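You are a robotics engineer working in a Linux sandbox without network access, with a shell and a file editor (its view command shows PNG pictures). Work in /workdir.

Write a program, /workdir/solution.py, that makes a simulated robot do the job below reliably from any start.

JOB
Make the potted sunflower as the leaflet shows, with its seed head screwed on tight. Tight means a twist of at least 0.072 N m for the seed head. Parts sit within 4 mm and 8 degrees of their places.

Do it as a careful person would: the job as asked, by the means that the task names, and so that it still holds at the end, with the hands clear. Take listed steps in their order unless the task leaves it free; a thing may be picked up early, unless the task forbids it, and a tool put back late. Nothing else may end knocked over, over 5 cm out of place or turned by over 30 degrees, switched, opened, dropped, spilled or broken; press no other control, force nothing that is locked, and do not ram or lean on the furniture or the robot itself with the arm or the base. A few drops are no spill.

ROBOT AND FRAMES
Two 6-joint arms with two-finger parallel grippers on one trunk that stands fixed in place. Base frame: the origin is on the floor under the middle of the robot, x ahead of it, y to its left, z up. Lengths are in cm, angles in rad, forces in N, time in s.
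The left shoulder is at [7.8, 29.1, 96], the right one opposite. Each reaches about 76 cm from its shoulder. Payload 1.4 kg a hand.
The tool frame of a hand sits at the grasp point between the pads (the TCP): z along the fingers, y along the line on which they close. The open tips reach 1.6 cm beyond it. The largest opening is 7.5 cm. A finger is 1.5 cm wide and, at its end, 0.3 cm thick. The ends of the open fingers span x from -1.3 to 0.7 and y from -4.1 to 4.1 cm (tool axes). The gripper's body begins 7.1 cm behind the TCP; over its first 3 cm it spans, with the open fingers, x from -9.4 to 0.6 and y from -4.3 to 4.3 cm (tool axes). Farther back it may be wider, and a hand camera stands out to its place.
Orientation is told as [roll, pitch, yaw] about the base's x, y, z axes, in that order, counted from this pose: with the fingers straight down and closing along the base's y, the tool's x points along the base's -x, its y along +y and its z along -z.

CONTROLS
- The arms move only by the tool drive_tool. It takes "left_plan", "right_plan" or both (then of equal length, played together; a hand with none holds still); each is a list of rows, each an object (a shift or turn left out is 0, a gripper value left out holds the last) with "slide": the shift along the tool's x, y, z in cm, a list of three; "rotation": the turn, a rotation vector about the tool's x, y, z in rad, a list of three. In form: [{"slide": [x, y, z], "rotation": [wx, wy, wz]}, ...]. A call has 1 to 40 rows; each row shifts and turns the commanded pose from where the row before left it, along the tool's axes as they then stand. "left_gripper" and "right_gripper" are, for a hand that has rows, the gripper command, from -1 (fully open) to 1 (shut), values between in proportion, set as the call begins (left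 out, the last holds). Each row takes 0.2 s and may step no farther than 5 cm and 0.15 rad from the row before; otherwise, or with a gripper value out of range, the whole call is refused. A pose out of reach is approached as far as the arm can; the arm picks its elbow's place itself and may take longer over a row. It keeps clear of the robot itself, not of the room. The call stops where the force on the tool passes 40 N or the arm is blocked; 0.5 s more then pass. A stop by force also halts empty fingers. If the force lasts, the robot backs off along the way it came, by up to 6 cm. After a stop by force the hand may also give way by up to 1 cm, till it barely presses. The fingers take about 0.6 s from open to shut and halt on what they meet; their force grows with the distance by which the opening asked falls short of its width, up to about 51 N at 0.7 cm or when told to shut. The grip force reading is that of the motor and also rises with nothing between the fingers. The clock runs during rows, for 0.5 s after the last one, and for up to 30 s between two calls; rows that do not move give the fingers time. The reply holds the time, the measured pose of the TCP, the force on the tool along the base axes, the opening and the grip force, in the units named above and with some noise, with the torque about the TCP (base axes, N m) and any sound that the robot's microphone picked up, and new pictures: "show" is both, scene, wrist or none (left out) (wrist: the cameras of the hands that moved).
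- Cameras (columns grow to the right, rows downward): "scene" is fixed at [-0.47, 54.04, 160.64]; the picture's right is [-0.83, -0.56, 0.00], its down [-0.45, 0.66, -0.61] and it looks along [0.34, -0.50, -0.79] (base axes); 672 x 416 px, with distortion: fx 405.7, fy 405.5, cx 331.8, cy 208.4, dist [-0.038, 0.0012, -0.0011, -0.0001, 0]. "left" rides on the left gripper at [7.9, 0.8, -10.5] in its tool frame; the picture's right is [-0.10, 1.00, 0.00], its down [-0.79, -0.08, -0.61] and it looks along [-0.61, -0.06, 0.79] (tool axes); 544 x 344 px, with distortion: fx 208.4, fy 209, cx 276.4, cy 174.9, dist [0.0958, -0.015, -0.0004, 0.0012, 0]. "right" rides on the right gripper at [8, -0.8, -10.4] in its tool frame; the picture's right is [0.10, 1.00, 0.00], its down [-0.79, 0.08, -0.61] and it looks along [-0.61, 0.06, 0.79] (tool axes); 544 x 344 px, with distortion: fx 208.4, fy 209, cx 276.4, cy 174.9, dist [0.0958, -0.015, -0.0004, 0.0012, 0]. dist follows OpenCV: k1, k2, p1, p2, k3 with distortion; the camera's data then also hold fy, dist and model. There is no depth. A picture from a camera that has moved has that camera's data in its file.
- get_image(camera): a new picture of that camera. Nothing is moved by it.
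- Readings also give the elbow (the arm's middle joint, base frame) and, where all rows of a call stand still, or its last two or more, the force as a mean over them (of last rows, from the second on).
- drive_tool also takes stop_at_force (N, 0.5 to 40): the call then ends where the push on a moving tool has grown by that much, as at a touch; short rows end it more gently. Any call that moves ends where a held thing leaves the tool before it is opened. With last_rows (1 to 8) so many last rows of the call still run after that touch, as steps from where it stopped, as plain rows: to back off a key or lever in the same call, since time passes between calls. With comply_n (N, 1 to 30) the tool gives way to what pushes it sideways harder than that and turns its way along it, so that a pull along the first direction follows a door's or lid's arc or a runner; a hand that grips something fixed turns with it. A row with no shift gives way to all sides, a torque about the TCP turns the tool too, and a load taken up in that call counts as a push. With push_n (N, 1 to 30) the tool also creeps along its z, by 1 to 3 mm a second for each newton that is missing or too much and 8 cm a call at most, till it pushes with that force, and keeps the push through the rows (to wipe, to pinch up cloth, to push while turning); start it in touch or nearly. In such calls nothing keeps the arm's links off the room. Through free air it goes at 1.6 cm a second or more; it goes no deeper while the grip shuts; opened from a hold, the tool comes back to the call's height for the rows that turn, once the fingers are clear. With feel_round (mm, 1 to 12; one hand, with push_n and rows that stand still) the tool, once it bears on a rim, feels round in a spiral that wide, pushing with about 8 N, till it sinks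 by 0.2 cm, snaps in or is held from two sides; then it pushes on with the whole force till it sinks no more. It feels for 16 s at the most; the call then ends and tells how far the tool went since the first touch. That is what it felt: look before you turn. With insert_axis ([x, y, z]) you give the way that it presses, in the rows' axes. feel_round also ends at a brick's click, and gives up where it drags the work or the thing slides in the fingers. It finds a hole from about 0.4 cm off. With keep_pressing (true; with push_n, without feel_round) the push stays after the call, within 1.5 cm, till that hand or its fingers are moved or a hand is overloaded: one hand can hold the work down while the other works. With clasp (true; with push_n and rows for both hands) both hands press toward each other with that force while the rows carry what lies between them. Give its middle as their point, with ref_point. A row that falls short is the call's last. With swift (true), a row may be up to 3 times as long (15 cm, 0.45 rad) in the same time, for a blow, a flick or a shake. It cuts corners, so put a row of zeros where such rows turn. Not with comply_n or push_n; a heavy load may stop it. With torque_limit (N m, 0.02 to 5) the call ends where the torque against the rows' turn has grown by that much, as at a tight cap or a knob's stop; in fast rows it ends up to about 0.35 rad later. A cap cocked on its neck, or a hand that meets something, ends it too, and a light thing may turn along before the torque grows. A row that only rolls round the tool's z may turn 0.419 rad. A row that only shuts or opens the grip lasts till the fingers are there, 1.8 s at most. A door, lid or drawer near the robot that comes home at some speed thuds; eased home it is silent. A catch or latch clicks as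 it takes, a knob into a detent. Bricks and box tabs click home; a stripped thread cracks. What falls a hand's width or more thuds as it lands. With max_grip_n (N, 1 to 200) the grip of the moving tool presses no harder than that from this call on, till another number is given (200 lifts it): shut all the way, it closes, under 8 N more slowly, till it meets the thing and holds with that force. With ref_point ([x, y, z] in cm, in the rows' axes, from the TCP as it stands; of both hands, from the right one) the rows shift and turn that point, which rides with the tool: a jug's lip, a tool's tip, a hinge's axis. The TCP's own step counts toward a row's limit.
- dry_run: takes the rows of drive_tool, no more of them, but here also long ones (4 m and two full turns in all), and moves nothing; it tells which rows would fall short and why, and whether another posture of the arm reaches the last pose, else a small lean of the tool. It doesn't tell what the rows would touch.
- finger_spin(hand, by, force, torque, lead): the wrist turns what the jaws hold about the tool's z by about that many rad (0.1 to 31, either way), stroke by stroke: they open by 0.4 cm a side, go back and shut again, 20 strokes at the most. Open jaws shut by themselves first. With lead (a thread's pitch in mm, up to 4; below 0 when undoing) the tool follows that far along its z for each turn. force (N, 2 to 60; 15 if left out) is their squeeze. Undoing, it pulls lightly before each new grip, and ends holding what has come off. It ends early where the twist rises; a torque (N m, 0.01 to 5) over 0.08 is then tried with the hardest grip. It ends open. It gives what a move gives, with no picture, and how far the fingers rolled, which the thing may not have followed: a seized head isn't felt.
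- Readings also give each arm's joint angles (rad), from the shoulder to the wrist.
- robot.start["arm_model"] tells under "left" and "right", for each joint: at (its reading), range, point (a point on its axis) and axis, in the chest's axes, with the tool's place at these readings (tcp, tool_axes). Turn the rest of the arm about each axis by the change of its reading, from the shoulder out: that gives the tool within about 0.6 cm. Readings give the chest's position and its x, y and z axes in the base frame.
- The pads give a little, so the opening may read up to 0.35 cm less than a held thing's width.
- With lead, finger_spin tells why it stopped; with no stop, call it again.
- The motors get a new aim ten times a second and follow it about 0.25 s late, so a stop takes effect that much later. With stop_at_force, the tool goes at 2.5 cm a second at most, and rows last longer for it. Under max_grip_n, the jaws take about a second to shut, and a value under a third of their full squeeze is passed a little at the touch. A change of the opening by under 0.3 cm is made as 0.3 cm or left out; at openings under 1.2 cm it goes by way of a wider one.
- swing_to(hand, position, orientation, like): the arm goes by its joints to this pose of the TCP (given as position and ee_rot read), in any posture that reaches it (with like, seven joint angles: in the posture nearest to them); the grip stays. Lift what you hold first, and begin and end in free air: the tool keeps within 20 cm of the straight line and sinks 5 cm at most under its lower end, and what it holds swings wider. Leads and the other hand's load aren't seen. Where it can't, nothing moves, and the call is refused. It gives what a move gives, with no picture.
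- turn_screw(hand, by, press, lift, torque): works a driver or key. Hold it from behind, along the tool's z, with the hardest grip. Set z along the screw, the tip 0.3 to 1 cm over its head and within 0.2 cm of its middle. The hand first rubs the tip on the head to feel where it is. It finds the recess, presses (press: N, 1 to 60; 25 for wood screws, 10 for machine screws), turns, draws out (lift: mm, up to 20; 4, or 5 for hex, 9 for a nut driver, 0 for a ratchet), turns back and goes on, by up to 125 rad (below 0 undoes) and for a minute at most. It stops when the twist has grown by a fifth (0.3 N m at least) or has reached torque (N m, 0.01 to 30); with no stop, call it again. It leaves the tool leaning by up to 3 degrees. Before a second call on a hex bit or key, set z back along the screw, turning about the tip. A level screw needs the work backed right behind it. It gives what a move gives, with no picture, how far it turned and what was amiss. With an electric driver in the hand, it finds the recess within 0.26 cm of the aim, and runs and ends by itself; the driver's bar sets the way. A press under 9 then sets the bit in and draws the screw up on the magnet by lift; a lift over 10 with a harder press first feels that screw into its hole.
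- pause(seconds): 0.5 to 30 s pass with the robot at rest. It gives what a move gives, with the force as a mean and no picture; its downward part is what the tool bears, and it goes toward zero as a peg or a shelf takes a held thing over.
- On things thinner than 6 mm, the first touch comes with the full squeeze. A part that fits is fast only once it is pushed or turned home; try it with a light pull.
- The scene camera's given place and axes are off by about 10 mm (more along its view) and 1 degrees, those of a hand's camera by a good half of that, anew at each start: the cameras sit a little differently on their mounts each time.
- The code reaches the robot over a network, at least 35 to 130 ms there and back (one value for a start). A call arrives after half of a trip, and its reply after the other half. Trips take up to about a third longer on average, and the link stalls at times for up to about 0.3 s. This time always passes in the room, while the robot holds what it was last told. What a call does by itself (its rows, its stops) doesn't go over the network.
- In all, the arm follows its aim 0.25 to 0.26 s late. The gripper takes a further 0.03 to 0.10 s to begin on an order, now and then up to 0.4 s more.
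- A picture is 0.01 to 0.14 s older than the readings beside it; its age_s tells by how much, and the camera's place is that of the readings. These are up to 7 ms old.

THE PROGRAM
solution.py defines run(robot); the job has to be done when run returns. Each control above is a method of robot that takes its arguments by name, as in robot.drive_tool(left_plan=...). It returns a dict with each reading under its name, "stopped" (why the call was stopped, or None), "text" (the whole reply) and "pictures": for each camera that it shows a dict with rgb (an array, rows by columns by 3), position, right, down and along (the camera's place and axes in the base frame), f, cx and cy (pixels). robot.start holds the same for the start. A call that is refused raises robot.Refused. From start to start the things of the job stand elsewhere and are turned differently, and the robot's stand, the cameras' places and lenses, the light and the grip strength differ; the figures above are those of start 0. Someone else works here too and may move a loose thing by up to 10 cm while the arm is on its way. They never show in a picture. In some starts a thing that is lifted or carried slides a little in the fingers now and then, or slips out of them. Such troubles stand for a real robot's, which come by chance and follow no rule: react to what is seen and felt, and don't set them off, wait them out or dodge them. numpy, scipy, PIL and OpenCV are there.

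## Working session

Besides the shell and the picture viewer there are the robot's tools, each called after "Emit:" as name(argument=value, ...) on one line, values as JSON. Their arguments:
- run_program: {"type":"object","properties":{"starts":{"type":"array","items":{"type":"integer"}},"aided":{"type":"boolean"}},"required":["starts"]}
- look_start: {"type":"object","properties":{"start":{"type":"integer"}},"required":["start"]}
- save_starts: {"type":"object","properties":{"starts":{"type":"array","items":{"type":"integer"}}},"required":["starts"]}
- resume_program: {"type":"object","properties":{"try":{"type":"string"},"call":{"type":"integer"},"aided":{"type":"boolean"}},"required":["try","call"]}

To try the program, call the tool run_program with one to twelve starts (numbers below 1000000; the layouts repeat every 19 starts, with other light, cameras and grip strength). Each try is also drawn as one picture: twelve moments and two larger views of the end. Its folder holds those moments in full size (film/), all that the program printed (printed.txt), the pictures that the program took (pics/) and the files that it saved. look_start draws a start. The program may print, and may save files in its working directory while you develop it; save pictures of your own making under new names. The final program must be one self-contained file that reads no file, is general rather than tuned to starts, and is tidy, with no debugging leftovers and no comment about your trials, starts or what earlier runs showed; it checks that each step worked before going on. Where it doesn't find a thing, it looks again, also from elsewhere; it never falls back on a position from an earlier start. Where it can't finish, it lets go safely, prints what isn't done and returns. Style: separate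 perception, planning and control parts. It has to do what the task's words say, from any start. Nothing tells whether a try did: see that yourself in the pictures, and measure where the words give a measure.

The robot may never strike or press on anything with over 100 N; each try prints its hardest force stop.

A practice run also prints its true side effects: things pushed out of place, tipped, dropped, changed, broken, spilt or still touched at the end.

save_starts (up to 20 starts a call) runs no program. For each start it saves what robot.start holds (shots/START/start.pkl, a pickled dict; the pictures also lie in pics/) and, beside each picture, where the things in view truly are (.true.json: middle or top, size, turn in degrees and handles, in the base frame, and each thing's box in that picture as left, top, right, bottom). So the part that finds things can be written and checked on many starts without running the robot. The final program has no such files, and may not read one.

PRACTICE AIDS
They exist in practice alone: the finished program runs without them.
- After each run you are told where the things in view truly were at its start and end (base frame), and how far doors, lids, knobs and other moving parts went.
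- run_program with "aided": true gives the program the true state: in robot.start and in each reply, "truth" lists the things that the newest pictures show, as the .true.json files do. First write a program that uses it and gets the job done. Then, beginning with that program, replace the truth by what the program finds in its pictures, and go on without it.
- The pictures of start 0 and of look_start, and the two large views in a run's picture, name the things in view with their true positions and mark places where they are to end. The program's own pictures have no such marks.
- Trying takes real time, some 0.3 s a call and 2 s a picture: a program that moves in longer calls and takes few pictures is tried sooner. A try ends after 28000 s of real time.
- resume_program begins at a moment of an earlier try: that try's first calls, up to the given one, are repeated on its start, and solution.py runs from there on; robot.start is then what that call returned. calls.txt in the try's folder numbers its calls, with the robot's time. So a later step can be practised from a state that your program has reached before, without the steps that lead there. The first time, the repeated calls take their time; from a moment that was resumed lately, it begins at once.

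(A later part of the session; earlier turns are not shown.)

```bash
cd /workdir/dev; cat p7_job.py
```

```text
# ==================================================================================== job

# places to look from: reach, azimuth toward the middle, height, pitch, swivel toward the middle
SURVEY = ((24, 0.0, 100, 0.0, 0.0), (27, 0.65, 100, 0.15, 0.0), (34, 0.55, 100, 0.55, -0.55),
          (28, -0.25, 99, 0.4, 0.65))
HOME = (21, -0.15, 102, 0.3, 0.0)
SQUEEZE = 25.0  # N


def station(arm, reach, azimuth, height, pitch, swivel):
    point = arm.base + reach * level(-arm.side * azimuth)
    return arm.joints_for(hand_frame([*point[:2], height], -arm.side * (azimuth + swivel), pitch))


class Job:
    """The steps of the leaflet, each with its checks."""

    def __init__(self, robot):
        self.body, self.scene = Body(robot), Scene()
        self.planner = Planner(self.body, self.scene)
        for arm in self.body.arms:
            arm.home = station(arm, *HOME)

    def go(self, arm, q, ignoring=()):
        if q is None:
            raise Trouble(f"the {arm.name} arm has no room where it is needed")
        if not self.body.travel({arm: self.planner.route(arm, q, ignoring)}):
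            raise Trouble(f"the {arm.name} arm was stopped on its way")

    def go_to(self, arm, pose):
        q, room, _ = self.planner.rate(arm, pose[None])
        self.go(arm, q[0] if room[0] > -1 else None)

    def rest(self, *arms):
        for arm in arms:
            self.go(arm, arm.home)
            arm.drift = np.eye(4)

    def survey(self):
        """Looks over the bench, calibrates both arms by it and finds all things."""
        body, views = self.body, []
        for arm in body.arms:
            if arm.pose[2, 3] < 98:
                body.slide(arm, hand_frame([*arm.pose[:2, 3], 100], 0.0, 0.35), 2.0)
        for index, place in enumerate(SURVEY):
            body.travel({arm: [station(arm, *place)] for arm in body.arms})
            views += [body.look(arm) for arm in body.arms]
            if index == 0:
                body.set_opening({arm: 0.0 for arm in body.arms})
                views += [body.look(arm) for arm in body.arms]
        for arm in body.arms:
            calibrate_fingers(arm, [view for view in views if view.arm is arm])
        views = views[2:]
        calibrate_arms(body.arms, views)
        self.scene.boards = list(calibrate_arms(body.arms, views))
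        for kind in (POT, *SEATS):
            self.scene.seen[kind] = search(kind, views)
        self.scene.keep_off_leaflet()
        stem = self.scene.seen[STEM]
        board = min(self.scene.boards, key=lambda pose: length(pose[:3, 3] - stem.point))
        stem.pose = upright(stem.point, yaw_of(board))

    def fetch_pot(self):
        """Draws the pot, between the backs of both hands, to where both arms reach over the stem."""
        body, spot, pot = self.body, self.planner.work_spot(), self.scene.seen[POT]
        if length(spot - pot.point) < 0.1:
            return
        hooks = {arm: self.planner.hook(arm, spot) for arm in body.arms}
        for arm, (ready, _) in hooks.items():
            self.go_to(arm, ready)
        body.drive({arm: arm.joints_for(between(arm.pose, engaged, 0.6)) for arm, (_, engaged) in hooks.items()},
                   free=False)
        pull = (spot - pot.point) * [1, 1, 0]
        body.drive({arm: arm.joints_for(between(engaged, shifted(engaged, pull), 0.6))
                    for arm, (_, engaged) in hooks.items()}, free=False)
        body.drive({arm: arm.joints_for(between(arm.pose, shifted(ready, pull + 2 * UP), 0.8))
                    for arm, (ready, _) in hooks.items()})
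        pot.pose = upright(spot)
        print("spot", spot)
        self.rest(*body.arms)

    def find_hole(self):
        """Measures the pot and the yaw of its square hole from close by."""
        views = []
        for arm in self.body.arms:
            self.go(arm, self.planner.overlook(arm, self.scene.seen[POT].point + SOIL_HEIGHT * UP, 19))
            views.append(self.body.look(arm))
            self.rest(arm)
        pot = measure(POT, views, self.scene.seen[POT].pose, doubt(2, 0.3, 0.005, 0.005), (30, 20, 12, 8, 5, 3))
        tries = [measure(POT_HOLE, views, upright(pot.point, yaw), doubt(0.3, 0.3, 0.005, 0.2), (4, 3, 2, 2))
                 for yaw in np.arange(4) * np.pi / 8]
        self.scene.seen[POT] = min(tries, key=lambda sighting: -sighting.support)

    def observe(self, arm, kind, spread=0.7):
        """Measures a part anew with the camera of the hand that is at it."""
        covariance = doubt(spread, 0.4, 0.01, 0.001) if kind is STEM else doubt(spread, 0.6 * spread, 0.1, 0.1)
        seen = measure(kind, [self.body.look(arm)], self.scene.seen[kind].pose, covariance, (16, 11, 7, 4, 3, 2))
        if seen.support < 0.4:
            raise Trouble(f"the {kind.name} is not where it was {seen.support}")
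        self.scene.seen[kind] = seen
        return seen.pose

    def pick(self, arm, kind, grip):
        """Steers the fingers round a part by sight, grips it and lifts it."""
        body, scene = self.body, self.scene
        body.set_opening({arm: 2 * kind.radius + (2.4 if kind is STEM else 1.5)})
        pose = scene.seen[kind].pose
        backing = level(yaw_of(pose @ grip)) if kind is STEM else pose[:3, 2]
        self.go_to(arm, shifted(pose @ grip, 4.5 * backing))
        body.slide(arm, shifted(self.observe(arm, kind) @ grip, 1.7 * backing), 0.6)
        for attempt in range(7):
            goal = self.observe(arm, kind) @ grip
            miss = turn(-UP * yaw_of(goal)) @ (goal - arm.pose)[:3, 3]
            print("  pick", miss)
            if np.all(np.abs(miss) < np.array([0.25, 0.35, 0.6 if kind is STEM else 0.2]) * (1 + 0.12 * attempt)):
                break
            body.slide(arm, goal, 0.6, free=attempt == 0)
        else:
            raise Trouble(f"the fingers could not be brought round the {kind.name}")
        body.set_opening({arm: 0.0}, SQUEEZE)
        if abs(arm.opening - 2 * kind.radius + 0.15) > 0.45:
            raise Trouble(f"the fingers did not close on the {kind.name}")
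        arm.held_width = arm.opening
        scene.held[arm] = kind, inverse(arm.pose) @ self.observe(arm, kind, 0.3)
        del scene.seen[kind]
        body.slide(arm, shifted(arm.pose, 5 * UP), 0.5)

    def take(self, kind, pitches, points, yaws):
        """Picks up a part so that it can be carried through points, and brings it to the first of them."""
        planner, ways, known = self.planner, [], {}
        ignoring = [kind, *self.scene.built]
        for merit, arm, grip in planner.grips(kind, pitches):
            key = (arm, round(grip[2, 2], 3), round(yaw_of(grip), 3) if kind is STEM else 0)
            if key not in known:
                known[key] = planner.carrying(arm, grip, points, yaws, ignoring)[1]
            ways.append((merit + known[key], arm, grip))
        merit, arm, grip = max(ways, key=lambda way: way[0])
        print("take", kind.name, arm.name, round(merit, 1), round(np.arccos(-grip[2, 2]), 2))
        self.pick(arm, kind, grip)
        grip = inverse(self.scene.held[arm][1])
        yaw, _ = planner.carrying(arm, grip, points, yaws, ignoring)
        self.go_to(arm, upright(points[0], yaw) @ grip)
        return arm

    def watch(self, holder, point, elevation, also=()):
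        arm = self.body.other(holder)
        self.go(arm, self.planner.watch(arm, point, elevation, np.array([holder.q, *also])))

    def sight(self, touched=True, pot=POT, newest=None):
        """Measures the plant and what is held with both cameras, and corrects both arms by it."""
        scene = self.scene
        views = {arm: self.body.look(arm) for arm in self.body.arms}
        things, riders = scene.plant(pot, touched, newest)
        for arm, (kind, held) in scene.held.items():
            things[kind] = Sighting(arm.pose @ held, doubt(0.15, 0.15, 0.04, 0.002 if kind is STEM else 0.04))
            riders.append((kind, views[arm]))
        slack = doubt(0.5, 0.3, 0.01, 0.01) if touched else doubt(0.2, 0.15, 0.005, 0.005)
        found, cameras = measure_together(things, {view: slack for view in views.values()},
                                          (16, 11, 7, 4, 3, 2, 2) if touched else (7, 4, 3, 2, 2), riders)
        for arm, view in views.items():
            arm.drift = cameras[view] @ inverse(view.camera) @ arm.drift
        for arm, (kind, _) in scene.held.items():
            scene.held[arm] = kind, inverse(arm.pose) @ found.pop(kind).pose
        found[POT] = found.pop(pot)
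        scene.seen.update(found)

    def carried(self, arm):
        return arm.pose @ self.scene.held[arm][1]

    def on(self, arm, base):
        """Where the held part is in the frame of base."""
        return apply(inverse(self.scene.seen[base].pose), self.carried(arm)[:3, 3])

    def line_up(self, arm, base, height, within, offset=0.0):
        """Brings the held part over this height on the axis of base; gives how far over it is."""
        body, gap = self.body, 0.65
        for attempt in range(14):
            self.sight(attempt == 0, POT_HOLE if base is POT else POT)
            part, mate = self.carried(arm), self.scene.seen[base].pose
            point, entry = part[:3, 3], apply(mate, height * UP) + offset
            rise, drift = point[2] - entry[2], body.dip_drift(arm, point) * (base is STEM)
            miss = (entry - point - drift * rise) * [1, 1, 0]
            twist = wrap(yaw_of(mate) - yaw_of(part), np.pi / 2) if base is POT else 0.0
            swing = turn(UP * twist) @ turn_onto(part[:3, 2], mate[:3, 2])
            print("line", self.body.robot.n, miss[:2], round(rise, 2), turn_vector(swing).round(3))
            if length(miss) > 0.5 or length(turn_vector(swing)) > 0.035 + 0.002 * attempt or rise > 1.5:
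                target = entry + (UP - drift) * (gap + 0.1 + min(0.4 * length(miss), 1.0))
                body.slide(arm, shifted(turned_about(arm.pose, point, swing), target - point), 0.5)
            elif not 0.2 + 0.5 * length(miss) < rise < 1.15:
                body.dip(arm, point, rise - gap)
            elif length(miss) > within * (1 + 0.04 * attempt):
                body.trim(arm, point, miss, 0.7 * within)
            else:
                return rise
        raise Trouble("the part could not be lined up")

    def lower(self, arm, base, height):
        shift = apply(self.scene.seen[base].pose, height * UP) - self.carried(arm)[:3, 3]
        self.body.slide(arm, shifted(arm.pose, shift), 0.3, free=False)

    def release(self, arm):
        """Lets go of a part that is on its way to its seat, and checks that it got there."""
        scene = self.scene
        pose, (kind, _) = self.carried(arm), scene.held.pop(arm)
        scene.seen[kind] = Sighting(pose, doubt(0.3, 0.3, 0.03, 0.03))
        scene.built.append(kind)
        self.body.ease(arm)
        self.body.set_opening({arm: 2 * kind.radius + 1.6})
        self.body.slide(arm, arm.pose @ frame(origin=[0, 0, -4.5]), 0.6)
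        self.sight(newest=kind)
        stem = scene.seen[STEM].pose
        print("check", kind.name, apply(inverse(stem), scene.seen[kind].point), stem[2, 3].round(2), stem[:2, 2].round(3),
              np.array([scene.seen[k].support for k in (POT, *scene.built)]))
        self.rest(arm, self.body.other(arm))
        self.body.set_opening({arm: 0.0})

    def plant_stem(self):
        pot = self.scene.seen[POT]
        yaws = yaw_of(pot.pose) + np.arange(4) * np.pi / 2
        arm = self.take(STEM, (0.9,), [pot.point + (SOIL_HEIGHT + 2) * UP, pot.point + STEM_SEAT * UP], yaws)
        self.watch(arm, pot.point + (SOIL_HEIGHT + 1) * UP, 0.5)
        self.line_up(arm, POT, SOIL_HEIGHT, 0.15)
        for twist in (0.0, 0.12, -0.24, 0.4, -0.56):
            foot = self.carried(arm)[:3, 3]
            shift = apply(self.scene.seen[POT].pose, (SOIL_HEIGHT - 1.4) * UP) - foot
            self.body.slide(arm, shifted(turned_about(arm.pose, foot, turn(UP * twist)), shift), 0.3, free=False)
            self.sight()
            print("stem", twist, self.on(arm, POT), self.carried(arm)[:2, 2], arm.force)
            if self.on(arm, POT)[2] < SOIL_HEIGHT - 0.95:
                break
        else:
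            raise Trouble("the stem would not go into the pot")
        self.lower(arm, POT, STEM_SEAT + 0.1)
        self.release(arm)

    def enter(self, arm, height, sink, within):
        """Sets the held part's bore over the step at this height of the stem, till it has sunk this far."""
        for attempt in range(9):
            offset = 0.06 * (attempt > 1) * level(2.4 * attempt) * np.sqrt(attempt / 2)
            rise = self.line_up(arm, STEM, height, within, offset)
            self.body.dip(arm, self.carried(arm)[:3, 3], rise + 0.8)
            self.sight()
            print("dip", height, self.on(arm, STEM), self.scene.seen[STEM].pose[:2, 2].round(3), arm.force)
            if self.on(arm, STEM)[2] < height - sink:
                return
            self.body.dip(arm, self.carried(arm)[:3, 3], -0.7)
        raise Trouble("the part would not go onto the stem")

    def bring(self, kind, pitches):
        stem = self.scene.seen[STEM].pose
        points = apply(stem, np.outer([STEM_LENGTH + 2, max(SEATS[kind], 10)], UP))
        arm = self.take(kind, pitches, points, np.arange(0, 6.28, 0.15))
        self.watch(arm, apply(stem, STEM_LENGTH * UP), 0.1)
        return arm

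    def thread_on(self, kind):
        arm = self.bring(kind, (0.5, 0.6, 0.7))
        self.enter(arm, STEM_LENGTH, 0.3, 0.15 if kind is LEAVES else 0.045)
        if kind is LEAVES:
            self.lower(arm, STEM, STEM_SHOULDER + 0.7)
            self.enter(arm, STEM_SHOULDER, 0.3, 0.045)
        self.lower(arm, STEM, max(SEATS[kind] + 0.2, 10.3))
        self.release(arm)

    def bring_head(self):
        self.bring(SEED_HEAD, (0.5, 0.6))

    def set_head(self):
        arm = next(iter(self.scene.held))
        self.enter(arm, STEM_LENGTH, 0.05, 0.045)

    def steps(self):
        return [self.survey, self.fetch_pot, self.find_hole, self.plant_stem] + [
            lambda kind=kind: self.thread_on(kind) for kind in list(SEATS)[1:-1]] + [self.bring_head, self.set_head]


def run(robot):
    for step in Job(robot).steps():
        step()
```

```bash
cd /workdir/dev; cat p6_plan.py
```

```text
# =============================================================================== planning

FINGER_CORNER = np.array([0.6, 0.0, 1.6])  # the lowest point of a finger that is lifted forward
STEM_SEAT = 5.6                            # height of the planted stem's foot over the table
# the parts in the leaflet's order, with the heights of their seats on the stem
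SEATS = {STEM: 0.0, LEAVES: STEM_FLANGE, CALYX: STEM_SHOULDER, LARGE_RING: STEM_SHOULDER + 1.2,
         SMALL_RING: STEM_SHOULDER + 2.7, SEED_HEAD: STEM_SHOULDER + 4.2}
PLATFORM = (upright([2.0, 0.0, 79.0]), (15.5, 46.0), 0.0, 7.5)


def hand_spheres(opening):
    """Spheres (x, y, z, radius) that fill the hand, in the tool frame."""
    finger = np.array([[0.0, 0.1, 0.8, 0.6], [-0.8, 0.2, -0.6, 1.3], [-0.4, 0.6, -2.6, 1.2],
                       [-2.8, 0.3, -2.8, 1.4], [-0.7, 1.2, -4.8, 1.6], [-3.8, 0.6, -4.8, 1.6],
                       [-7.4, 1.0, -6.6, 1.8]]) + [0, opening / 2, 0, 0]
    palm = [[x, y, -8.8, 2.2] for x in (-1.3, -4.4, -7.5) for y in (-2.8, 0, 2.8)]
    rest = [[-4.4, 0, -12.5, 3.6], [-4.4, 0, -17, 4.8], [4, 0, -11.5, 1.8], [8, 0, -11.2, 2.1]]
    return np.vstack([finger, finger * [1, -1, 1, 1], palm, rest])


def blocks_of(kind, pose):
    """Upright rounded blocks (pose, half sizes, corner radius, height) that hold a thing."""
    if kind is POT:
        return [(pose, (0, 0), 5.0, 6.7), (shifted(pose, 6.7 * UP), (0, 0), 5.72, POT_HEIGHT - 6.7)]
    if kind is STEM:
        return [(pose, (0, 0), 0.8, STEM_SHOULDER), (pose, (0, 0), 0.3, STEM_LENGTH)]
    x, y, z = np.abs(np.vstack(kind.pieces)).max(0)
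    return [(pose, (x - y, 0), y, z)] if kind is LEAVES else [(pose, (0, 0), x, z)]


def gaps(spheres, blocks):
    """The least distance from each set of spheres, of shape (..., count, 4), to any block."""
    least = np.inf
    for pose, halves, radius, height in blocks:
        local = apply(inverse(pose), spheres[..., :3])
        side = length(np.maximum(np.abs(local[..., :2]) - halves, 0)) - radius - 1e-3
        end = np.abs(local[..., 2] - height / 2) - height / 2
        distance = np.hypot(np.maximum(side, 0), np.maximum(end, 0)) + np.minimum(np.maximum(side, end), 0)
        least = np.minimum(least, np.min(distance - spheres[..., 3], -1))
    return least


def grip_frame(kind, heading, pitch):
    """The pose, in a part's own frame, of a hand that grips it from this heading."""
    tool = hand_frame(0.0, heading, pitch)
    return shifted(tool, kind.grip * UP - 0.25 * level(heading) - apply(tool, FINGER_CORNER))


def yaw_of(pose):
    return heading_of(pose[..., :3, 0])


class Scene:
    """What is known of the things: where they were last seen, and which a hand holds."""

    def __init__(self):
        self.boards = []
        self.fixtures = [PLATFORM, (upright([50.0, 0.0, TABLE - 5]), (80.0, 90.0), 0.0, 5.0)]
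        self.seen = {}   # kind: Sighting
        self.held = {}   # arm: (kind, its pose in the tool frame)
        self.built = []  # the parts that are in their places

    def plant(self, pot, touched, newest=None):
        """Guesses for the pot and the parts in it, and who rides on whom.

        A touch may have moved them a little, and the newest part may not have reached its seat.
        """
        stand = upright([*self.seen[POT].point[:2], TABLE], yaw_of(self.seen[POT].pose))
        things, riders = {pot: Sighting(stand, doubt(0.08, 0.02, 0.002, 0.02))}, []
        for kind in self.built:
            if kind is STEM:
                pose = frame(self.seen[STEM].pose[:3, :3], stand[:3, 3] + STEM_SEAT * UP)
                things[STEM] = Sighting(pose, doubt(0.08, 1.0 if newest is STEM else 0.03,
                                                    0.03 if touched else 0.008, 0.005))
                continue
            on_stem = inverse(self.seen[STEM].pose) @ self.seen[kind].pose
            if touched:
                on_stem = upright((on_stem[2, 3] if kind is SEED_HEAD else SEATS[kind]) * UP, yaw_of(on_stem))
            spread = (doubt(0.1, 1.0, 0.05, 0.15) if kind is newest else
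                      doubt(0.04, 0.1, 0.025, 0.15) if touched else doubt(0.02, 0.04, 0.01, 0.03))
            things[kind] = Sighting(things[STEM].pose @ on_stem, spread)
            riders.append((kind, STEM))
        return things, riders

    def keep_off_leaflet(self):
        """The leaflet leans back from just behind the pot; that room is never entered."""
        pot = self.seen[POT].point
        self.fixtures += [(upright(pot + [19 + 0.33 * height, 0, height]), (10.0, 19.0), 0.0, 4.0)
                          for height in range(0, 24, 4)]

    def blocks(self, ignoring=()):
        boards = [(pose, (13.5, 9.5), 0.0, BOARD_THICKNESS) for pose in self.boards]
        return self.fixtures + boards + [block for kind, thing in self.seen.items() if kind not in ignoring
                                         for block in blocks_of(kind, thing.pose)]


class Planner:
    """Chooses poses and routes that are in reach and clear of the things and of the other arm."""

    def __init__(self, body, scene):
        self.body, self.scene = body, scene

    def spheres(self, arm, q, opening=None, loaded=True):
        """Spheres that fill the arm, the hand and what it holds, at these joint angles."""
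        local = hand_spheres(arm.opening if opening is None else opening)
        if loaded and arm in self.scene.held:
            kind, pose = self.scene.held[arm]
            corners = np.vstack(kind.pieces)
            axis = np.outer(np.linspace(0, STEM_LENGTH if kind is STEM else kind.height, 14), UP)
            points = apply(pose, np.vstack([corners[::len(corners) // 29], axis]))
            local = np.vstack([local, np.c_[points, np.full(len(points), 0.4)]])
        pivots = arm.pivots_at(q)
        links = [pivots[..., joint, :] + share * (pivots[..., joint - 1, :] - pivots[..., joint, :])
                 for joint, share in ((4, 0), (3, 0), (3, 0.25), (3, 0.5), (3, 0.75), (2, 0), (2, 0.3))]
        centres = np.concatenate([apply(arm.pose_at(q), local[:, :3]), np.stack(links, -2)], -2)
        radii = np.broadcast_to(np.r_[local[:, 3], [5.5] * len(links)], centres.shape[:-1])
        return np.concatenate([centres, radii[..., None]], -1)

    def clearance(self, arm, q, ignoring=(), opening=None, other_q=None, loaded=True):
        """The arm's least distance from the things and the other arm, for each row of q."""
        own = self.spheres(arm, q, opening, loaded)
        other = self.body.other(arm)
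        theirs = self.spheres(other, other.q if other_q is None else other_q).reshape(-1, 4)
        apart = (cdist(own[..., :3].reshape(-1, 3), theirs[:, :3]) - theirs[:, 3]).min(1)
        apart = apart.reshape(own.shape[:-1]) - own[..., 3]
        return np.minimum(gaps(own, self.scene.blocks(ignoring)), apart.min(-1) - 1.0)

    def rate(self, arm, poses, ignoring=(), **options):
        """Joint angles for poses, their clearance (below 0 if out of reach) and the joints' spare travel."""
        seed = np.zeros(poses.shape[:-2] + (6,)) + [0, 0.5, 1.4, 1.0, 1.57, 0]
        seed[..., 0] = arm.heading_to(poses[..., :3, 3])
        q, arrived = arm.solve(poses, seed)
        room = np.full(arrived.shape, -9.0)
        if arrived.any():
            room[arrived] = self.clearance(arm, q[arrived], ignoring, **options)
        spare = np.minimum(q - arm.chain.low, arm.chain.high - q) - JOINT_MARGIN
        return q, room, spare.min(-1)

    def route(self, arm, goal, ignoring=()):
        """Waypoints of joint angles to goal: straight there, or by way of poses higher up and farther back."""
        ends = np.array([arm.q, goal])
        tight = np.minimum(self.clearance(arm, ends, ignoring), 2.5)
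        tips = arm.pose_at(ends)[:, :3, 3]

        def legs(starts, stops):
            """For each leg: its length, plus a price for coming near things."""
            q = np.linspace(starts, stops, 16, axis=1)
            points = arm.pose_at(q)[..., :3, 3]
            wanted = np.minimum(2.5, np.min(tight + 0.2 * length(points[..., None, :] - tips), -1))
            short = np.max(wanted - self.clearance(arm, q, ignoring), -1).clip(0)
            return length(np.diff(points, axis=1)).sum(-1) + 8 * length(stops - starts) + 40 * short, short

        price, short = legs(ends[:1], ends[1:])
        if short[0] < 0.25:
            return [goal]
        options = [(price[0], short[0], [goal])]
        vias = []
        for q, pose in zip(ends, arm.pose_at(ends)):
            back = -level(arm.heading_to(pose[:3, 3]))
            shifts = [rise * UP + retreat * back for rise, retreat in
                      ((5, 0), (12, 0), (2, 7), (8, 8), (18, 6), (8, 16), (22, 16), (0, 13))]
            vias.append(arm.solve(np.array([shifted(pose, shift) for shift in shifts]), q)[0])
        first, last = np.vstack([ends[:1], vias[0]]), np.vstack([ends[1:], vias[1]])
        out, home = legs(ends[[0] * len(first)], first), legs(last, ends[[1] * len(last)])
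        for i, via in enumerate(first):
            if out[1][i] < 1.5:
                across = legs(np.tile(via, (len(last), 1)), last)
                options += [(out[0][i] + across[0][j] + home[0][j], max(out[1][i], across[1][j], home[1][j]),
                             [via, last[j], goal]) for j in range(len(last))]
        _, short, waypoints = min(options, key=lambda option: option[0])
        if short > 1.8:
            raise Trouble(f"there is no clear way for the {arm.name} arm")
        return waypoints

    def camera_poses(self, arm, point, azimuths, distances, elevations, sides, rises):
        """Tool poses whose camera has point that far to the side of, and above, the middle of its view."""
        poses = []
        for azimuth, distance, elevation, side, rise in product(azimuths, distances, elevations, sides, rises):
            pose = hand_frame(0.0, azimuth + side, 0.914 - elevation - rise)
            camera = point + distance * (np.sin(elevation) * UP - np.cos(elevation) * level(azimuth))
            poses.append(shifted(pose, camera - apply(pose, inverse(arm.grip)[:3, 3])))
        return np.array(poses)

    def best(self, arm, poses, merits, ignoring=(), least_room=1.0, **options):
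        """The joint angles of the pose with the most merit and room, or None."""
        q, room, spare = self.rate(arm, poses, ignoring, **options)
        score = np.where(room > least_room, merits + 0.3 * np.minimum(room, 3) + 2 * np.minimum(spare, 0.15), -np.inf)
        return q[np.argmax(score)] if np.isfinite(score.max()) else None

    def overlook(self, arm, point, distance):
        """Joint angles that look down on point from about this distance, with shut fingers out of the way."""
        azimuths = arm.heading_to(point) + np.linspace(-0.9, 0.9, 7)
        poses = self.camera_poses(arm, point, azimuths, distance * np.array([1, 1.2, 1.5]), (0.6, 0.8, 1.0),
                                  (0,), (-0.35,))
        sight = apply(poses, inverse(arm.grip)[None, :3, 3])[:, 0] - point
        return self.best(arm, poses, 2 * unit(sight)[:, 2] - 3 * length(sight) / distance, least_room=2.0)

    def watch(self, arm, point, elevation, holder_q):
        """Joint angles from which this arm sees point from the side of the other one, clear of its holder_q."""
        across = unit((self.body.other(arm).camera_at(holder_q[0])[:3, 3] - point) * [1, 1, 0])
        azimuths = arm.heading_to(point) + np.linspace(-0.6, 0.9, 7) * -arm.side
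        poses = self.camera_poses(arm, point, azimuths, (16, 18, 21, 25, 30), elevation + np.array([-0.15, 0, 0.15]),
                                  (-0.45, 0.45), (-0.15,))
        sight = apply(poses, inverse(arm.grip)[None, :3, 3])[:, 0] - point
        apart = angle_between(sight * [1, 1, 0], across)
        merits = 4 * np.sin(apart) - 0.2 * length(sight) - 2 * np.abs(np.arcsin(unit(sight)[:, 2]) - elevation)
        return self.best(arm, poses, merits, least_room=2.0, other_q=holder_q, opening=0.0)

    def work_spot(self):
        """A free place between the boards where both arms reach over the top of the stem."""
        pot = self.scene.seen[POT].point
        corners = [apply(pose, box((-13.5, 13.5), (-9.5, 9.5), (0,))) for pose in self.scene.boards]
        front = np.mean([np.sort(points[:, 0])[:2].mean() for points in corners])
        spots = np.vstack([pot, [[x, y, TABLE] for x in np.arange(max(front + 3.5, 34), pot[0] - 2)
                                 for y in pot[1] + np.arange(-10, 11) if abs(y - pot[1]) < 0.6 * (pot[0] - x)]
                           or np.zeros((0, 3))])
        track = np.linspace(np.tile(pot, (len(spots), 1)), spots, 8, axis=1) + 0.8 * UP
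        blocks = self.scene.blocks([POT])[len(self.scene.fixtures):]
        room = gaps(np.concatenate([track, np.full(track.shape[:2] + (1,), 4.6)], -1)[:, 1:], blocks)
        reach = np.max([length((spots - arm.base)[:, :2]) for arm in self.body.arms], 0)
        cost = np.maximum(reach, 46) + 0.15 * length(spots - pot) + 1.5 * np.maximum(3 - room, 0)
        cost[1:] += np.where(room[1:] < 0.7, np.inf, 2.0)
        return spots[np.argmin(cost)]

    def hook(self, arm, spot):
        """Tool poses (ready, engaged) that lay the shut fingers' backs against the pot's far side, or None."""
        pot = self.scene.seen[POT].point
        for slant, pitch in product((0.85, 0.7, 0.55), (1.05, 0.9, 1.2, 0.75)):
            ready, engaged = [hand_frame(pot + [4.5, arm.side * y, z], -arm.side * slant, pitch, -arm.side * 1.35)
                              for y, z in ((7.5, 4.8), (1.4, 4.0))]
            track = [ready] + [shifted(engaged, share * (spot - pot)) for share in np.linspace(0, 1, 6)]
            if self.rate(arm, np.array(track), [POT], opening=0.0)[1].min() > 1.0:
                return ready, engaged
        return None

    def rate_tracks(self, arm, tracks, ignoring, **options):
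        """The merit of each track of tool poses: roomy, far from the joints' ends and straight ahead."""
        _, room, spare = self.rate(arm, tracks, ignoring, **options)
        room, spare, first = room.min(-1), spare.min(-1), tracks[..., 0, :, :]
        askew = wrap(yaw_of(first) + np.pi - arm.heading_to(first[..., :3, 3]))
        stretch = np.maximum(length(first[..., :2, 3] - arm.base[:2]) - 47, 0)
        merits = np.minimum(room, 1.5) + 4 * np.minimum(spare, 0.2) - askew ** 2 - 0.02 * stretch ** 2
        return np.where(room > 0.1, merits, -np.inf)

    def carrying(self, arm, grip, points, yaws, ignoring):
        """The yaw at which a part held with this grip is best carried upright through points, and its merit."""
        tracks = np.array([[upright(point, yaw) @ grip for point in points] for yaw in yaws])
        merits = self.rate_tracks(arm, tracks, ignoring, loaded=False, opening=3.0)
        return yaws[np.argmax(merits)], merits.max()

    def sweep(self, arm, grip, pose):
        """The yaws, from left to right, through which a hand with this grip can turn a part that stands at pose."""
        middle = arm.heading_to(pose[:3, 3]) - yaw_of(grip) - np.pi
        yaws = middle + np.arange(0.9, -0.91, -0.1)
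        poses = np.array([upright(pose[:3, 3], yaw) @ grip for yaw in yaws])
        _, room, spare = self.rate(arm, poses, SEATS, loaded=False, opening=6.0, other_q=self.body.other(arm).home)
        return yaws[(room > 0.5) & (spare > 0.03)]

    def grips(self, kind, pitches):
        """All ways (merit, arm, grip) to take a part from where it was seen, the best first."""
        pose, ways = self.scene.seen[kind].pose, []
        for arm in self.body.arms:
            headings = arm.heading_to(pose[:3, 3]) - yaw_of(pose) + np.linspace(-1.4, 1.4, 15)
            grips = np.array([grip_frame(kind, heading, pitch) for heading in headings for pitch in pitches])
            tracks = np.stack([pose @ grips, shifted(pose, 4 * UP) @ grips], 1)
            merits = self.rate_tracks(arm, tracks, [kind], opening=2 * kind.radius + 1.4)
            ways += [(merit, arm, grip) for merit, grip in zip(merits, grips) if np.isfinite(merit)]
        return sorted(ways, key=lambda way: -way[0])
```

```bash
cd /workdir/dev; cat p2_shapes.py p3_vision.py
```

```text
# ================================================================================= shapes
# A shape is a list of convex pieces, each given by its corner points.


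def box(xs, ys, zs):
    return np.array([[x, y, z] for x in xs for y in ys for z in zs], float)


def lathed(*profile, sides=36):
    """A round piece about z from (radius, height) pairs."""
    circle = level(np.linspace(0, 2 * np.pi, sides, endpoint=False))
    return np.vstack([radius * circle + height * UP for radius, height in profile])


def petals(count, strand, *stations):
    """A ring of petals bent from a round strand; stations are (radius, half width, height)."""
    ball = strand * lathed((0.0, -1), (0.7, -0.7), (1, 0), (0.7, 0.7), (0.0, 1), sides=8)
    ribs = [np.vstack([ball + [radius, side * width, height] for side in (-1, 1)])
            for radius, width, height in stations]
    middle = len(ribs) // 2
    halves = [np.vstack(ribs[:middle + 1]), np.vstack(ribs[middle:])]
    return [half @ turn(UP * 2 * np.pi * k / count) for k in range(count) for half in halves]


def fingers(opening):
    """Both fingers in the tool frame, from cross-sections (z, back x, front x, inner y, outer y)."""
    sections = ((1.6, 0.6, -0.69, 0.0, 0.27), (-0.8, 0.7, -2.8, 0.07, 0.59),
                (-3.6, 0.7, -5.0, 0.17, 1.66), (-5.6, 0.7, -9.0, 0.23, 2.6))
    ribs = [np.array([[back, inner, z], [back, outer, z], [front, inner, z], [front, inner + 0.25, z]])
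            for z, back, front, inner, outer in sections]
    return [(np.vstack(pair) + [0, opening / 2, 0]) * [1, side, 1]
            for side in (1, -1) for pair in zip(ribs, ribs[1:])]


PALM = box((0.9, -9.4), (-7.0, 7.0), (-5.0, -7.0))
HAND_BODY = [box((0.6, -9.4), (-4.3, 4.3), (-6.0, -10.0)), box((-1.0, -8.0), (-3.5, 3.5), (-10.0, -25.0)),
             box((6.5, 9.5), (-2.0, 2.0), (-10.0, -13.0))]
# ============================================================================= perception

# hue (degrees), saturation and brightness ranges after white balance
COLOURS = {
    "terracotta": ((4, 23), (0.27, 0.8), (0.14, 2)),
    "brown": ((0, 27), (0.2, 0.5), (0.04, 0.58)),
    "orange": ((18, 31.5), (0.63, 2), (0.15, 2)),
    "wood": ((28.5, 41), (0.3, 0.6), (0.2, 2)),
    "yellow": ((36, 52), (0.6, 2), (0.15, 2)),
    "green": ((105, 170), (0.3, 2), (0.08, 2)),
    "dark": ((-90, 400), (-1, 0.22), (-1, 0.52)),
}


def camera_frame(picture):
    axes = np.transpose([picture["right"], picture["down"], picture["along"]])
    return frame(turn(turn_vector(axes)), picture["position"])


class View:
    """A hand camera's picture with its lens and the joint readings it was taken at."""

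    def __init__(self, picture, arm):
        self.arm, self.q, self.opening = arm, arm.q.copy(), arm.opening
        self.focal = np.array([picture["f"], picture.get("fy", picture["f"])])
        self.centre = np.array([picture["cx"], picture["cy"]])
        self.distortion = np.array(picture.get("dist", np.zeros(5)), float)
        rgb = np.asarray(picture["rgb"], np.float32) / 255
        top = rgb.max(-1)
        grey = rgb[(top - rgb.min(-1) < 0.2 * top) & (top > 0.1) & (top < 0.95)].mean(0)
        self.rgb = cv2.GaussianBlur(rgb * (grey[1] / grey), (0, 0), 0.6)
        self.hidden = np.zeros(top.shape, np.uint8)
        self.shares = {}

    @property
    def camera(self):
        return self.arm.camera_at(self.q)

    def share(self, colour):
        """How well each pixel has this colour, from 0 to 1."""
        if colour not in self.shares:
            hsv = cv2.cvtColor(cv2.GaussianBlur(self.rgb, (0, 0), 0.6), cv2.COLOR_RGB2HSV)
            hsv[..., 0] = (hsv[..., 0] + 30) % 360 - 30
            low, high = np.float32(COLOURS[colour]).T
            inside = np.minimum(hsv - low, high - hsv) / np.float32([3, 0.08, 0.06])
            self.shares[colour] = np.clip(inside.min(-1) + 0.5, 0, 1)
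        return self.shares[colour]

    def pixels(self, points):
        """Where points in the camera's frame show."""
        flat = points[..., :2] / np.maximum(points[..., 2:], 0.2)
        k1, k2, p1, p2, k3 = self.distortion
        x, y = np.moveaxis(np.clip(flat, -2, 2), -1, 0)
        rr = np.minimum(x * x + y * y, 3.0)
        skew = np.stack([2 * p1 * x * y + p2 * (rr + 2 * x * x), p1 * (rr + 2 * y * y) + 2 * p2 * x * y], -1)
        return (flat * (1 + rr * (k1 + rr * (k2 + rr * k3)))[..., None] + skew) * self.focal + self.centre

    def pixels_of(self, points):
        """Where points in the base frame show."""
        return self.pixels(apply(inverse(self.camera), points))

    def prominence(self, point):
        """How large a thing at this point would show; 0 where it is hidden or out of the picture."""
        local = apply(inverse(self.camera), point + 2 * np.vstack([np.eye(3), -np.eye(3)]))
        shows = (self.sample(self.hidden, self.pixels(local), 255) < 128) & (local[:, 2] > 1)
        return np.mean(shows / length(local))

    @staticmethod
    def sample(image, pixels, outside=0.0):
        spots = np.float32(pixels).reshape(len(pixels), -1, 2)
        values = cv2.remap(image, spots, None, cv2.INTER_LINEAR, borderValue=(outside,) * 3)
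        return values.reshape(pixels.shape[:-1] + image.shape[2:])

    def rims(self, placement, pieces, spacing=2.5):
        """For each convex piece: points round its outline, their pixels and outward normals."""
        rims = []
        for piece in pieces:
            local = apply(placement, piece)
            if local[:, 2].min() < 0.5:
                continue
            flat = local[:, :2] / local[:, 2:] * self.focal
            order = cv2.convexHull(np.float32(flat), returnPoints=False)[:, 0]
            order = np.r_[order, order[0]]
            sides = np.diff(flat[order], axis=0)
            along = np.r_[0, np.cumsum(length(sides))]
            at = np.linspace(0, along[-1], int(np.clip(along[-1] / spacing, 8, 250)) + 1)
            at = (at[1:] + at[:-1]) / 2
            points = np.transpose([np.interp(at, along, axis) for axis in piece[order].T])
            normals = unit(sides[np.searchsorted(along, at) - 1]) @ [[0, -1], [1, 0]]
            rims.append((points, self.pixels(apply(placement, points)), normals))
        return rims

    def cover(self, placement, rims):
        """For each pixel, one over the distance of the nearest piece that covers it; else 0."""
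        image = np.zeros(self.hidden.shape, np.float32)
        nearness = [1 / length(apply(placement, points.mean(0))) for points, _, _ in rims]
        for k in np.argsort(nearness):
            cv2.fillPoly(image, [np.int32(np.clip(rims[k][1], -9999, 9999) * 8)], nearness[k], shift=3)
        return image

    def hide(self, placement, pieces):
        cover = cv2.dilate(self.cover(placement, self.rims(placement, pieces)), np.ones((5, 5), np.uint8))
        self.hidden = self.hidden | np.uint8(255 * (cover > 0))

    def outline(self, placement, pieces):
        """Points, pixels and normals along the pieces' joint outline, and what the pieces cover."""
        rims = self.rims(placement, pieces)
        cover = self.cover(placement, rims)
        if not rims:
            return np.zeros((0, 3)), np.zeros((0, 2)), np.zeros((0, 2)), cover
        points, pixels, normals = map(np.vstack, zip(*rims))
        covered = self.sample(np.sign(cover), pixels + 2.5 * normals, 1.0)
        free = (covered < 0.25) & (self.sample(self.hidden, pixels, 255) < 64)
        return points[free], pixels[free], normals[free], cover

    def edges(self, pixels, normals, reach, colour, kind):
        """How far along each normal the best edge of this kind lies, and how clear it is."""
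        steps = np.arange(-reach - 2.5, reach + 2.6, 0.5)
        spots = pixels[:, None] + steps[:, None] * normals[:, None]
        rgb, share = self.sample(self.rgb, spots), self.sample(self.share(colour), spots)
        blocked = self.sample(self.hidden, spots, 255) > 128
        change, within, beyond = rgb[:, 3:-7] - rgb[:, 7:-3], share[:, :-10], share[:, 10:]
        strength, match = {
            "outline": (length(change), within * (1 - beyond)),
            "lighter": (np.maximum(change.sum(-1), 0) / 1.7, within),
            "darker": (np.maximum(-change.sum(-1), 0) / 1.7, np.maximum(within, beyond)),
            "any": (length(change), 1 - within),
        }[kind]
        steps, match = steps[5:-5], match * ~(blocked[:, :-10] | blocked[:, 10:])
        before, middle, after = strength[:, :-2], strength[:, 1:-1], strength[:, 2:]
        score = np.minimum(middle, 0.15) * match[:, 1:-1] * ((middle >= before) & (middle > after))
        best = np.arange(len(pixels)), np.argmax(score / (1 + (steps[1:-1] / reach) ** 2), axis=1)
        bend = np.maximum(2 * middle[best] - before[best] - after[best], 1e-6)
        offsets = steps[1:-1][best[1]] + np.clip(0.25 * (after[best] - before[best]) / bend, -0.3, 0.3)
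        return offsets, np.clip(score[best] / 0.04 - 0.3, 0, 1)


@dataclass
class Contour:
    """An edge to look for: the joint outline of convex pieces."""
    pieces: list
    colour: str
    kind: str = "outline"
    worth: float = 12.0  # as how many independent half-pixel readings it counts


def match_edges(sightings, placed, reach):
    """For each contour of each thing: the points that nothing hides, and the edges found near them."""
    outlines = [[view.outline(placement, contour.pieces) for contour in contours]
                for (view, contours), placement in zip(sightings, placed)]
    for index, ((view, contours), placement) in enumerate(zip(sightings, placed)):
        others = [outlines[k][0][3] for k, (same, _) in enumerate(sightings) if same is view and k != index]
        screen = cv2.dilate(np.max(others, 0), np.ones((3, 3), np.uint8)) if others else 0 * outlines[index][0][3]
        for contour, (points, pixels, normals, _) in zip(contours, outlines[index]):
            if len(points):
                local = apply(placement, points)
                free = view.sample(screen, pixels) * (length(local) + 0.3) < 1
                offsets, clear = view.edges(pixels, normals, reach, contour.colour, contour.kind)
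                slopes = np.sum((view.pixels(local[:, None] + 1e-4 * np.eye(3)) - pixels[:, None])
                                * normals[:, None], -1) / 1e-4
                yield index, contour, points[free], slopes[free], offsets[free], clear[free]


def fit_contours(sightings, placements, covariance, reaches, start=0.0):
    """Finds the x that lays contours on the pictures' edges, with a prior about zero.

    sightings are (view, contours) pairs, whose first contour is the thing's solid body, and
    placements(x) gives each thing's pose in its camera.  Gives x, its covariance and, for each
    sighting, how well each visible point of the body's outline lies on an edge.
    """
    x, prior = start + np.zeros(len(covariance)), np.linalg.inv(covariance)
    for reach in reaches:
        placed = placements(x)
        changes = np.array([placements(x + 1e-5 * step) - placed for step in np.eye(len(x))]) / 1e-5
        rows = [np.zeros((0, len(x) + 4))]
        for index, contour, points, slopes, offsets, clear in match_edges(sightings, placed, reach):
            moves = changes[:, index, :3] @ np.c_[points, np.ones(len(points))].T
            weight = 4 * clear * contour.worth / max(len(clear), 2 * contour.worth)
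            owner = np.full(len(clear), index if contour is sightings[index][1][0] else -1)
            rows.append(np.c_[offsets, weight, clear, owner, np.sum(moves * slopes.T, 1).T])
        rows = np.vstack(rows)
        (offsets, weight, clear, owner), slopes, step = rows[:, :4].T, rows[:, 4:], np.zeros(len(x))
        for _ in range(2):
            weighted = slopes.T * weight / (1 + ((slopes @ step - offsets) / max(0.7, reach / 3)) ** 2)
            covariance = np.linalg.inv(weighted @ slopes + prior)
            step = covariance @ (weighted @ offsets - prior @ x)
        x = x + step
    matched = clear * (np.abs(slopes @ step - offsets) < 1.3)
    return x, covariance, [matched[owner == index] for index in range(len(sightings))]
```

```bash
cd /workdir/dev; cat p4_scene.py
```

```text
TABLE = 75.0
BOARD_THICKNESS = 0.8
POT_HEIGHT, SOIL_HEIGHT = 8.8, 8.4
STEM_FLANGE, STEM_SHOULDER, STEM_LENGTH = 8.5, 14.5, 19.6


@dataclass(eq=False)
class Kind:
    """What a thing looks like, in its own frame: z up from the middle of its underside."""
    name: str
    contours: list
    repeats: int          # how often its look repeats round z; 0 if it is round
    levels: tuple         # heights over the table at which its colour is looked for
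    radius: float = 0.0   # of the hub
    height: float = 0.0   # of the hub
    grip: float = 0.0     # height at which the fingertips belong

    @property
    def pieces(self):
        return self.contours[0].pieces


def hub_part(name, colour, radius, height, bore, count, strand, *stations):
    body = [lathed((radius, 0), (radius, height))] + petals(count, strand, *stations)
    contours = [Contour(body, colour), Contour([lathed((radius, height))], colour, "lighter", 8),
                Contour([lathed((bore, height))], colour, "darker", 4)]
    return Kind(name, contours, count, (1.4,), radius, height, 0.8 if count == 2 else 0.58)


BOARD = Kind("board", [Contour([box((-13.44, 13.44), (-9.44, 9.44), (0, BOARD_THICKNESS))], "wood", worth=20)],
             2, (BOARD_THICKNESS,))
POT = Kind("pot", [Contour([lathed((4.27, 0), (5.3, 6.7)), lathed((5.62, 6.7), (5.72, POT_HEIGHT))],
                           "terracotta")], 0, (3, 6))
STEM = Kind("stem", [Contour([lathed((0.785, 3), (0.785, STEM_FLANGE)),
                              lathed((0.86, STEM_FLANGE - 0.15), (0.86, STEM_FLANGE)),
                              lathed((0.545, STEM_FLANGE), (0.545, STEM_SHOULDER))], "green"),
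                     Contour([lathed((0.26, STEM_SHOULDER), (0.26, STEM_LENGTH))], "green", "any", 4),
                     Contour([box((-0.56, 0.56), (-0.56, 0.56), (0, 2.9))], "green", worth=8)],
            0, (5, 7, 9, 11, 13), 0.545, STEM_SHOULDER, 9.0)
POT_HOLE = Kind("hole", [Contour([box((-0.8, 0.8), (-0.8, 0.8), (SOIL_HEIGHT,))], "brown", "darker", 10),
                         POT.contours[0]], 4, ())
LEAVES = hub_part("leaf pair", "green", 1.08, 1.83, 0.62, 2, 0.22, (1.3, 0.3, 0.3), (2.3, 1.25, 0.33),
                  (3.8, 1.45, 0.6), (5.6, 1.0, 1.22), (7.05, 0, 2.0))
CALYX = hub_part("calyx", "green", 1.21, 1.2, 0.34, 6, 0.25, (1.3, 0.14, 0.25), (1.7, 0.31, 0.3),
                 (2.15, 0.34, 0.36), (2.6, 0.26, 0.47), (2.92, 0, 0.6))
LARGE_RING = hub_part("large petal ring", "yellow", 1.32, 1.5, 0.34, 12, 0.27, (1.5, 0.2, 0.25),
                      (2.8, 0.5, 0.3), (3.9, 0.6, 0.6), (5.0, 0.48, 0.97), (5.98, 0, 1.42))
SMALL_RING = hub_part("small petal ring", "orange", 1.31, 1.5, 0.33, 10, 0.25, (1.5, 0.11, 0.25),
                      (2.2, 0.44, 0.4), (3.05, 0.54, 0.68), (3.84, 0.37, 1.08), (4.33, 0, 1.42))
SEED_HEAD = Kind("seed head", [Contour([lathed((1.87, 0), (2.02, 0.3), (2.02, 0.95), (1.75, 1.5),
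                                               (1.0, 1.8), (0.3, 1.9))], "brown")], 0, (1.4,), 2.0, 1.2, 0.25)


def nudged(pose, x):
    """Poses shifted by x[:3] and turned by x[3:] about their own origins, along the base axes."""
    moved = pose.copy()
    moved[..., :3, :3] = turn(x[..., 3:]) @ pose[..., :3, :3]
    moved[..., :3, 3] += x[..., :3]
    return moved


def doubt(shift, lift, tilt, yaw):
    """The covariance of a pose from its standard errors."""
    return np.diag(np.square([shift, shift, lift, tilt, tilt, yaw]))


@dataclass
class Sighting:
    """Where a thing was seen, how surely, and what share of its visible outline matched."""
    pose: np.ndarray
    covariance: np.ndarray
    support: float = 0.0

    @property
    def point(self):
        return self.pose[:3, 3]

    @property
    def tilt(self):
        return angle_between(self.pose[:3, 2], UP)


def measure_together(things, cameras, reaches, riders=()):
    """Fits the poses of things and cameras to pictures.

    things is {kind: rough Sighting} and cameras {view: covariance of its pose}.  riders are pairs
    of a thing and the thing or view that carries it; its covariance is then about its carrier.
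    Gives the new Sightings and {view: its camera's pose}.
    """
    keys, count = [*things, *cameras], len(things)
    starts = [thing.pose for thing in things.values()] + [view.camera for view in cameras]
    links = np.eye(6 * len(keys)).reshape(len(keys), 6, len(keys), 6)
    for rider, carrier in [map(keys.index, pair) for pair in riders]:
        links[rider, :, carrier] = np.eye(6)
        links[rider, :3, carrier, 3:] = np.cross(np.eye(3), (starts[rider] - starts[carrier])[:3, 3]).T
    links = links.reshape(6 * len(keys), -1)
    prior = links @ block_diag(*[thing.covariance for thing in things.values()], *cameras.values()) @ links.T

    def poses_for(x):
        return nudged(np.array(starts), x.reshape(-1, 6))

    def placements(x):
        poses = poses_for(x)
        return (inverse(poses[count:])[:, None] @ poses[:count]).reshape(-1, 4, 4)

    x, covariance, matched = fit_contours([(view, kind.contours) for view in cameras for kind in things],
                                          placements, prior, reaches)
    poses, found = poses_for(x), {}
    for k, kind in enumerate(things):
        outline, part = np.concatenate(matched[k::count]), slice(6 * k, 6 * k + 6)
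        found[kind] = Sighting(poses[k], covariance[part, part], outline.sum() / max(len(outline), 25))
    return found, dict(zip(cameras, poses[count:]))


def measure(kind, views, guess, covariance, reaches=(8, 5, 3, 2)):
    """Fits one thing's pose to pictures, of which the first is taken as it reads."""
    cameras = {view: doubt(0.15, 0.1, 0.003, 0.003) * (1e-4 if view is views[0] else 1) for view in views}
    return measure_together({kind: Sighting(guess, covariance)}, cameras, reaches)[0][kind]


def candidates(kind, views, count, cell=0.3):
    """The likeliest upright poses of a thing, from a map of its colour over the table."""
    xs, ys = np.arange(10, 78, cell), np.arange(-62, 62, cell)
    evidence = 0
    for height in kind.levels:
        points = np.stack(np.meshgrid(xs, ys, TABLE + height), -1)[:, :, 0]
        votes, weights = 0, 1e-6
        for view in views:
            local = apply(inverse(view.camera), points)
            pixels = view.pixels(local)
            weight = (view.sample(view.hidden, pixels, 255) < 128) * (local[..., 2] > 3) / length(local) ** 3
            votes = votes + weight * view.sample(view.share(kind.contours[0].colour), pixels)
            weights = weights + weight
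        evidence = evidence + np.float32(votes / weights) / len(kind.levels)
    half = int((max(length(piece[:, :2]).max() for piece in kind.pieces) + 2) / cell)
    yaws = np.arange(0, 2 * np.pi / kind.repeats, 0.11) if kind.repeats else [0.0]
    scores = []
    for yaw in yaws:
        inside = np.zeros((2 * half + 1,) * 2, np.uint8)
        for piece in kind.pieces:
            corners = np.int32(np.round(apply(upright(0.0, yaw), piece)[:, :2] / cell + half))
            cv2.fillConvexPoly(inside, cv2.convexHull(corners), 1)
        gap = cv2.distanceTransform(1 - inside, cv2.DIST_L2, 3) * cell
        border = (gap > 0.3) & (gap < 2)
        scores.append(cv2.filter2D(evidence, -1, np.float32(inside / inside.sum() - border / border.sum())))
    best, score = np.argmax(scores, 0), np.max(scores, 0)
    poses = []
    while len(poses) < count and score.max() > 0.12:
        row, column = np.unravel_index(np.argmax(score), score.shape)
        poses.append(upright([xs[column], ys[row], TABLE], yaws[best[row, column]]))
        cv2.circle(score, (int(column), int(row)), half + 3, 0.0, -1)
    return poses


def search(kind, views):
    """Looks for a loose thing all over the table; gives its best Sighting, or None."""
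    standing = kind in (POT, STEM)
    lift = 0.0 if kind is POT else BOARD_THICKNESS
    covariance = doubt(1, 0.15, 0.01, 0.01) if standing else doubt(1, 0.5, 0.2, 0.1)
    found = []
    for pose in candidates(kind, views, 3):
        near = sorted(views, key=lambda view: -view.prominence(pose[:3, 3] + UP * np.mean(kind.levels)))[:4]
        found.append(measure(kind, near, shifted(pose, UP * lift), covariance))
    found = [sighting for sighting in found if sighting.support > 0.45]
    return max(found, key=lambda sighting: sighting.support, default=None)


def calibrate_fingers(arm, views):
    """Finds where the camera really sits from the outline of the fingers in its pictures."""
    given = inverse(arm.given_mount)
    shifts = np.stack(np.meshgrid(*[np.arange(-2.4, 2.5, 0.2)] * 3), -1).reshape(-1, 3)
    score = 0
    for view in views:
        view.hidden[:] = 0
        view.hide(given, [PALM])
        points, _, normals, _ = view.outline(given, fingers(view.opening))
        pixels, margin = view.pixels(apply(given, points[::3]) + shifts[:, None]), 3 * normals[::3]
        dark = view.share("dark")
        score = score + np.mean(view.sample(dark, pixels - margin) * (1 - view.sample(dark, pixels + margin)), 1)
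    guess = shifted(given, shifts[np.argmax(score)])
    for view in views:
        view.hidden[:] = 0
        view.hide(guess, [PALM])
    sightings = [(view, [Contour(fingers(view.opening), "dark")]) for view in views]
    x, _, _ = fit_contours(sightings, lambda x: np.array([nudged(guess, x)] * len(views)),
                           doubt(0.5, 0.5, 0.008, 0.008), (5, 3, 2, 2))
    arm.grip = nudged(guess, x)
    set_errors(arm, ARM_ERRORS[0])
    for view in views:
        view.hidden[:] = 0
        view.hide(arm.grip, fingers(view.opening) + [PALM])


# what an arm's joint offsets, camera mount and stand are off by: the usual values and their spread
ARM_ERRORS = np.array([[0, 0.008, 0.006, 0, 0, 0, 0.15, 0, -0.35, 0, -0.007, 0, 0.1, 0, -0.2, 0, -0.022],
                       [0.006, 0.009, 0.006, 0.045, 0.03, 0.05, 0.12, 0.05, 0.12, 0.003, 0.006, 0.003,
                        0.2, 0.1, 0.06, 0.0015, 0.006]])


def set_errors(arm, errors):
    """The readings hide part of the wrist's offset by a shift of the whole arm."""
    shift = errors[12:15] + [22 * errors[3], 8 * errors[4] - 3 * errors[5], 0]
    arm.errors, arm.offsets, arm.mount = errors, errors[:6], nudged(inverse(arm.grip), errors[6:12])
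    arm.stand = shifted(turned_about(np.eye(4), arm.base, turn([*errors[15:], 0])), shift)


def calibrate_arms(arms, views):
    """Finds the arms' errors that make all pictures agree on the two boards and the pot.

    Gives the boards' poses, or None if they and the pot were not clearly seen.
    """
    poses = candidates(BOARD, views, 2) + candidates(POT, views, 1)
    if len(poses) < 3:
        return None
    kinds, (usual, spread) = (BOARD, BOARD, POT), ARM_ERRORS
    joints = [np.array([view.q for view in views if view.arm is arm]) for arm in arms]
    views = [view for arm in arms for view in views if view.arm is arm]

    def unpack(x):
        for arm, part in zip(arms, x[9:].reshape(2, -1)):
            set_errors(arm, usual + part)
        return np.array([nudged(pose, np.r_[dx, dy, 0, 0, 0, yaw])
                         for pose, (dx, dy, yaw) in zip(poses, x[:9].reshape(3, 3))])

    def placements(x):
        things = unpack(x)
        cameras = np.vstack([arm.camera_at(q) for arm, q in zip(arms, joints)])
        return (inverse(cameras)[:, None] @ things).reshape(-1, 4, 4)

    start = np.r_[np.zeros(9), np.concatenate([arm.errors - usual for arm in arms])]
    x, _, matched = fit_contours([(view, kind.contours) for view in views for kind in kinds], placements,
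                                 np.diag(np.square([4, 4, 0.15] * 3 + [*spread] * 2)),
                                 (30, 22, 15, 10, 6, 4, 3, 2), start)
    things = unpack(x)
    return things[:2] if min(np.concatenate(matched[k::3]).mean() for k in range(3)) > 0.45 else None
```

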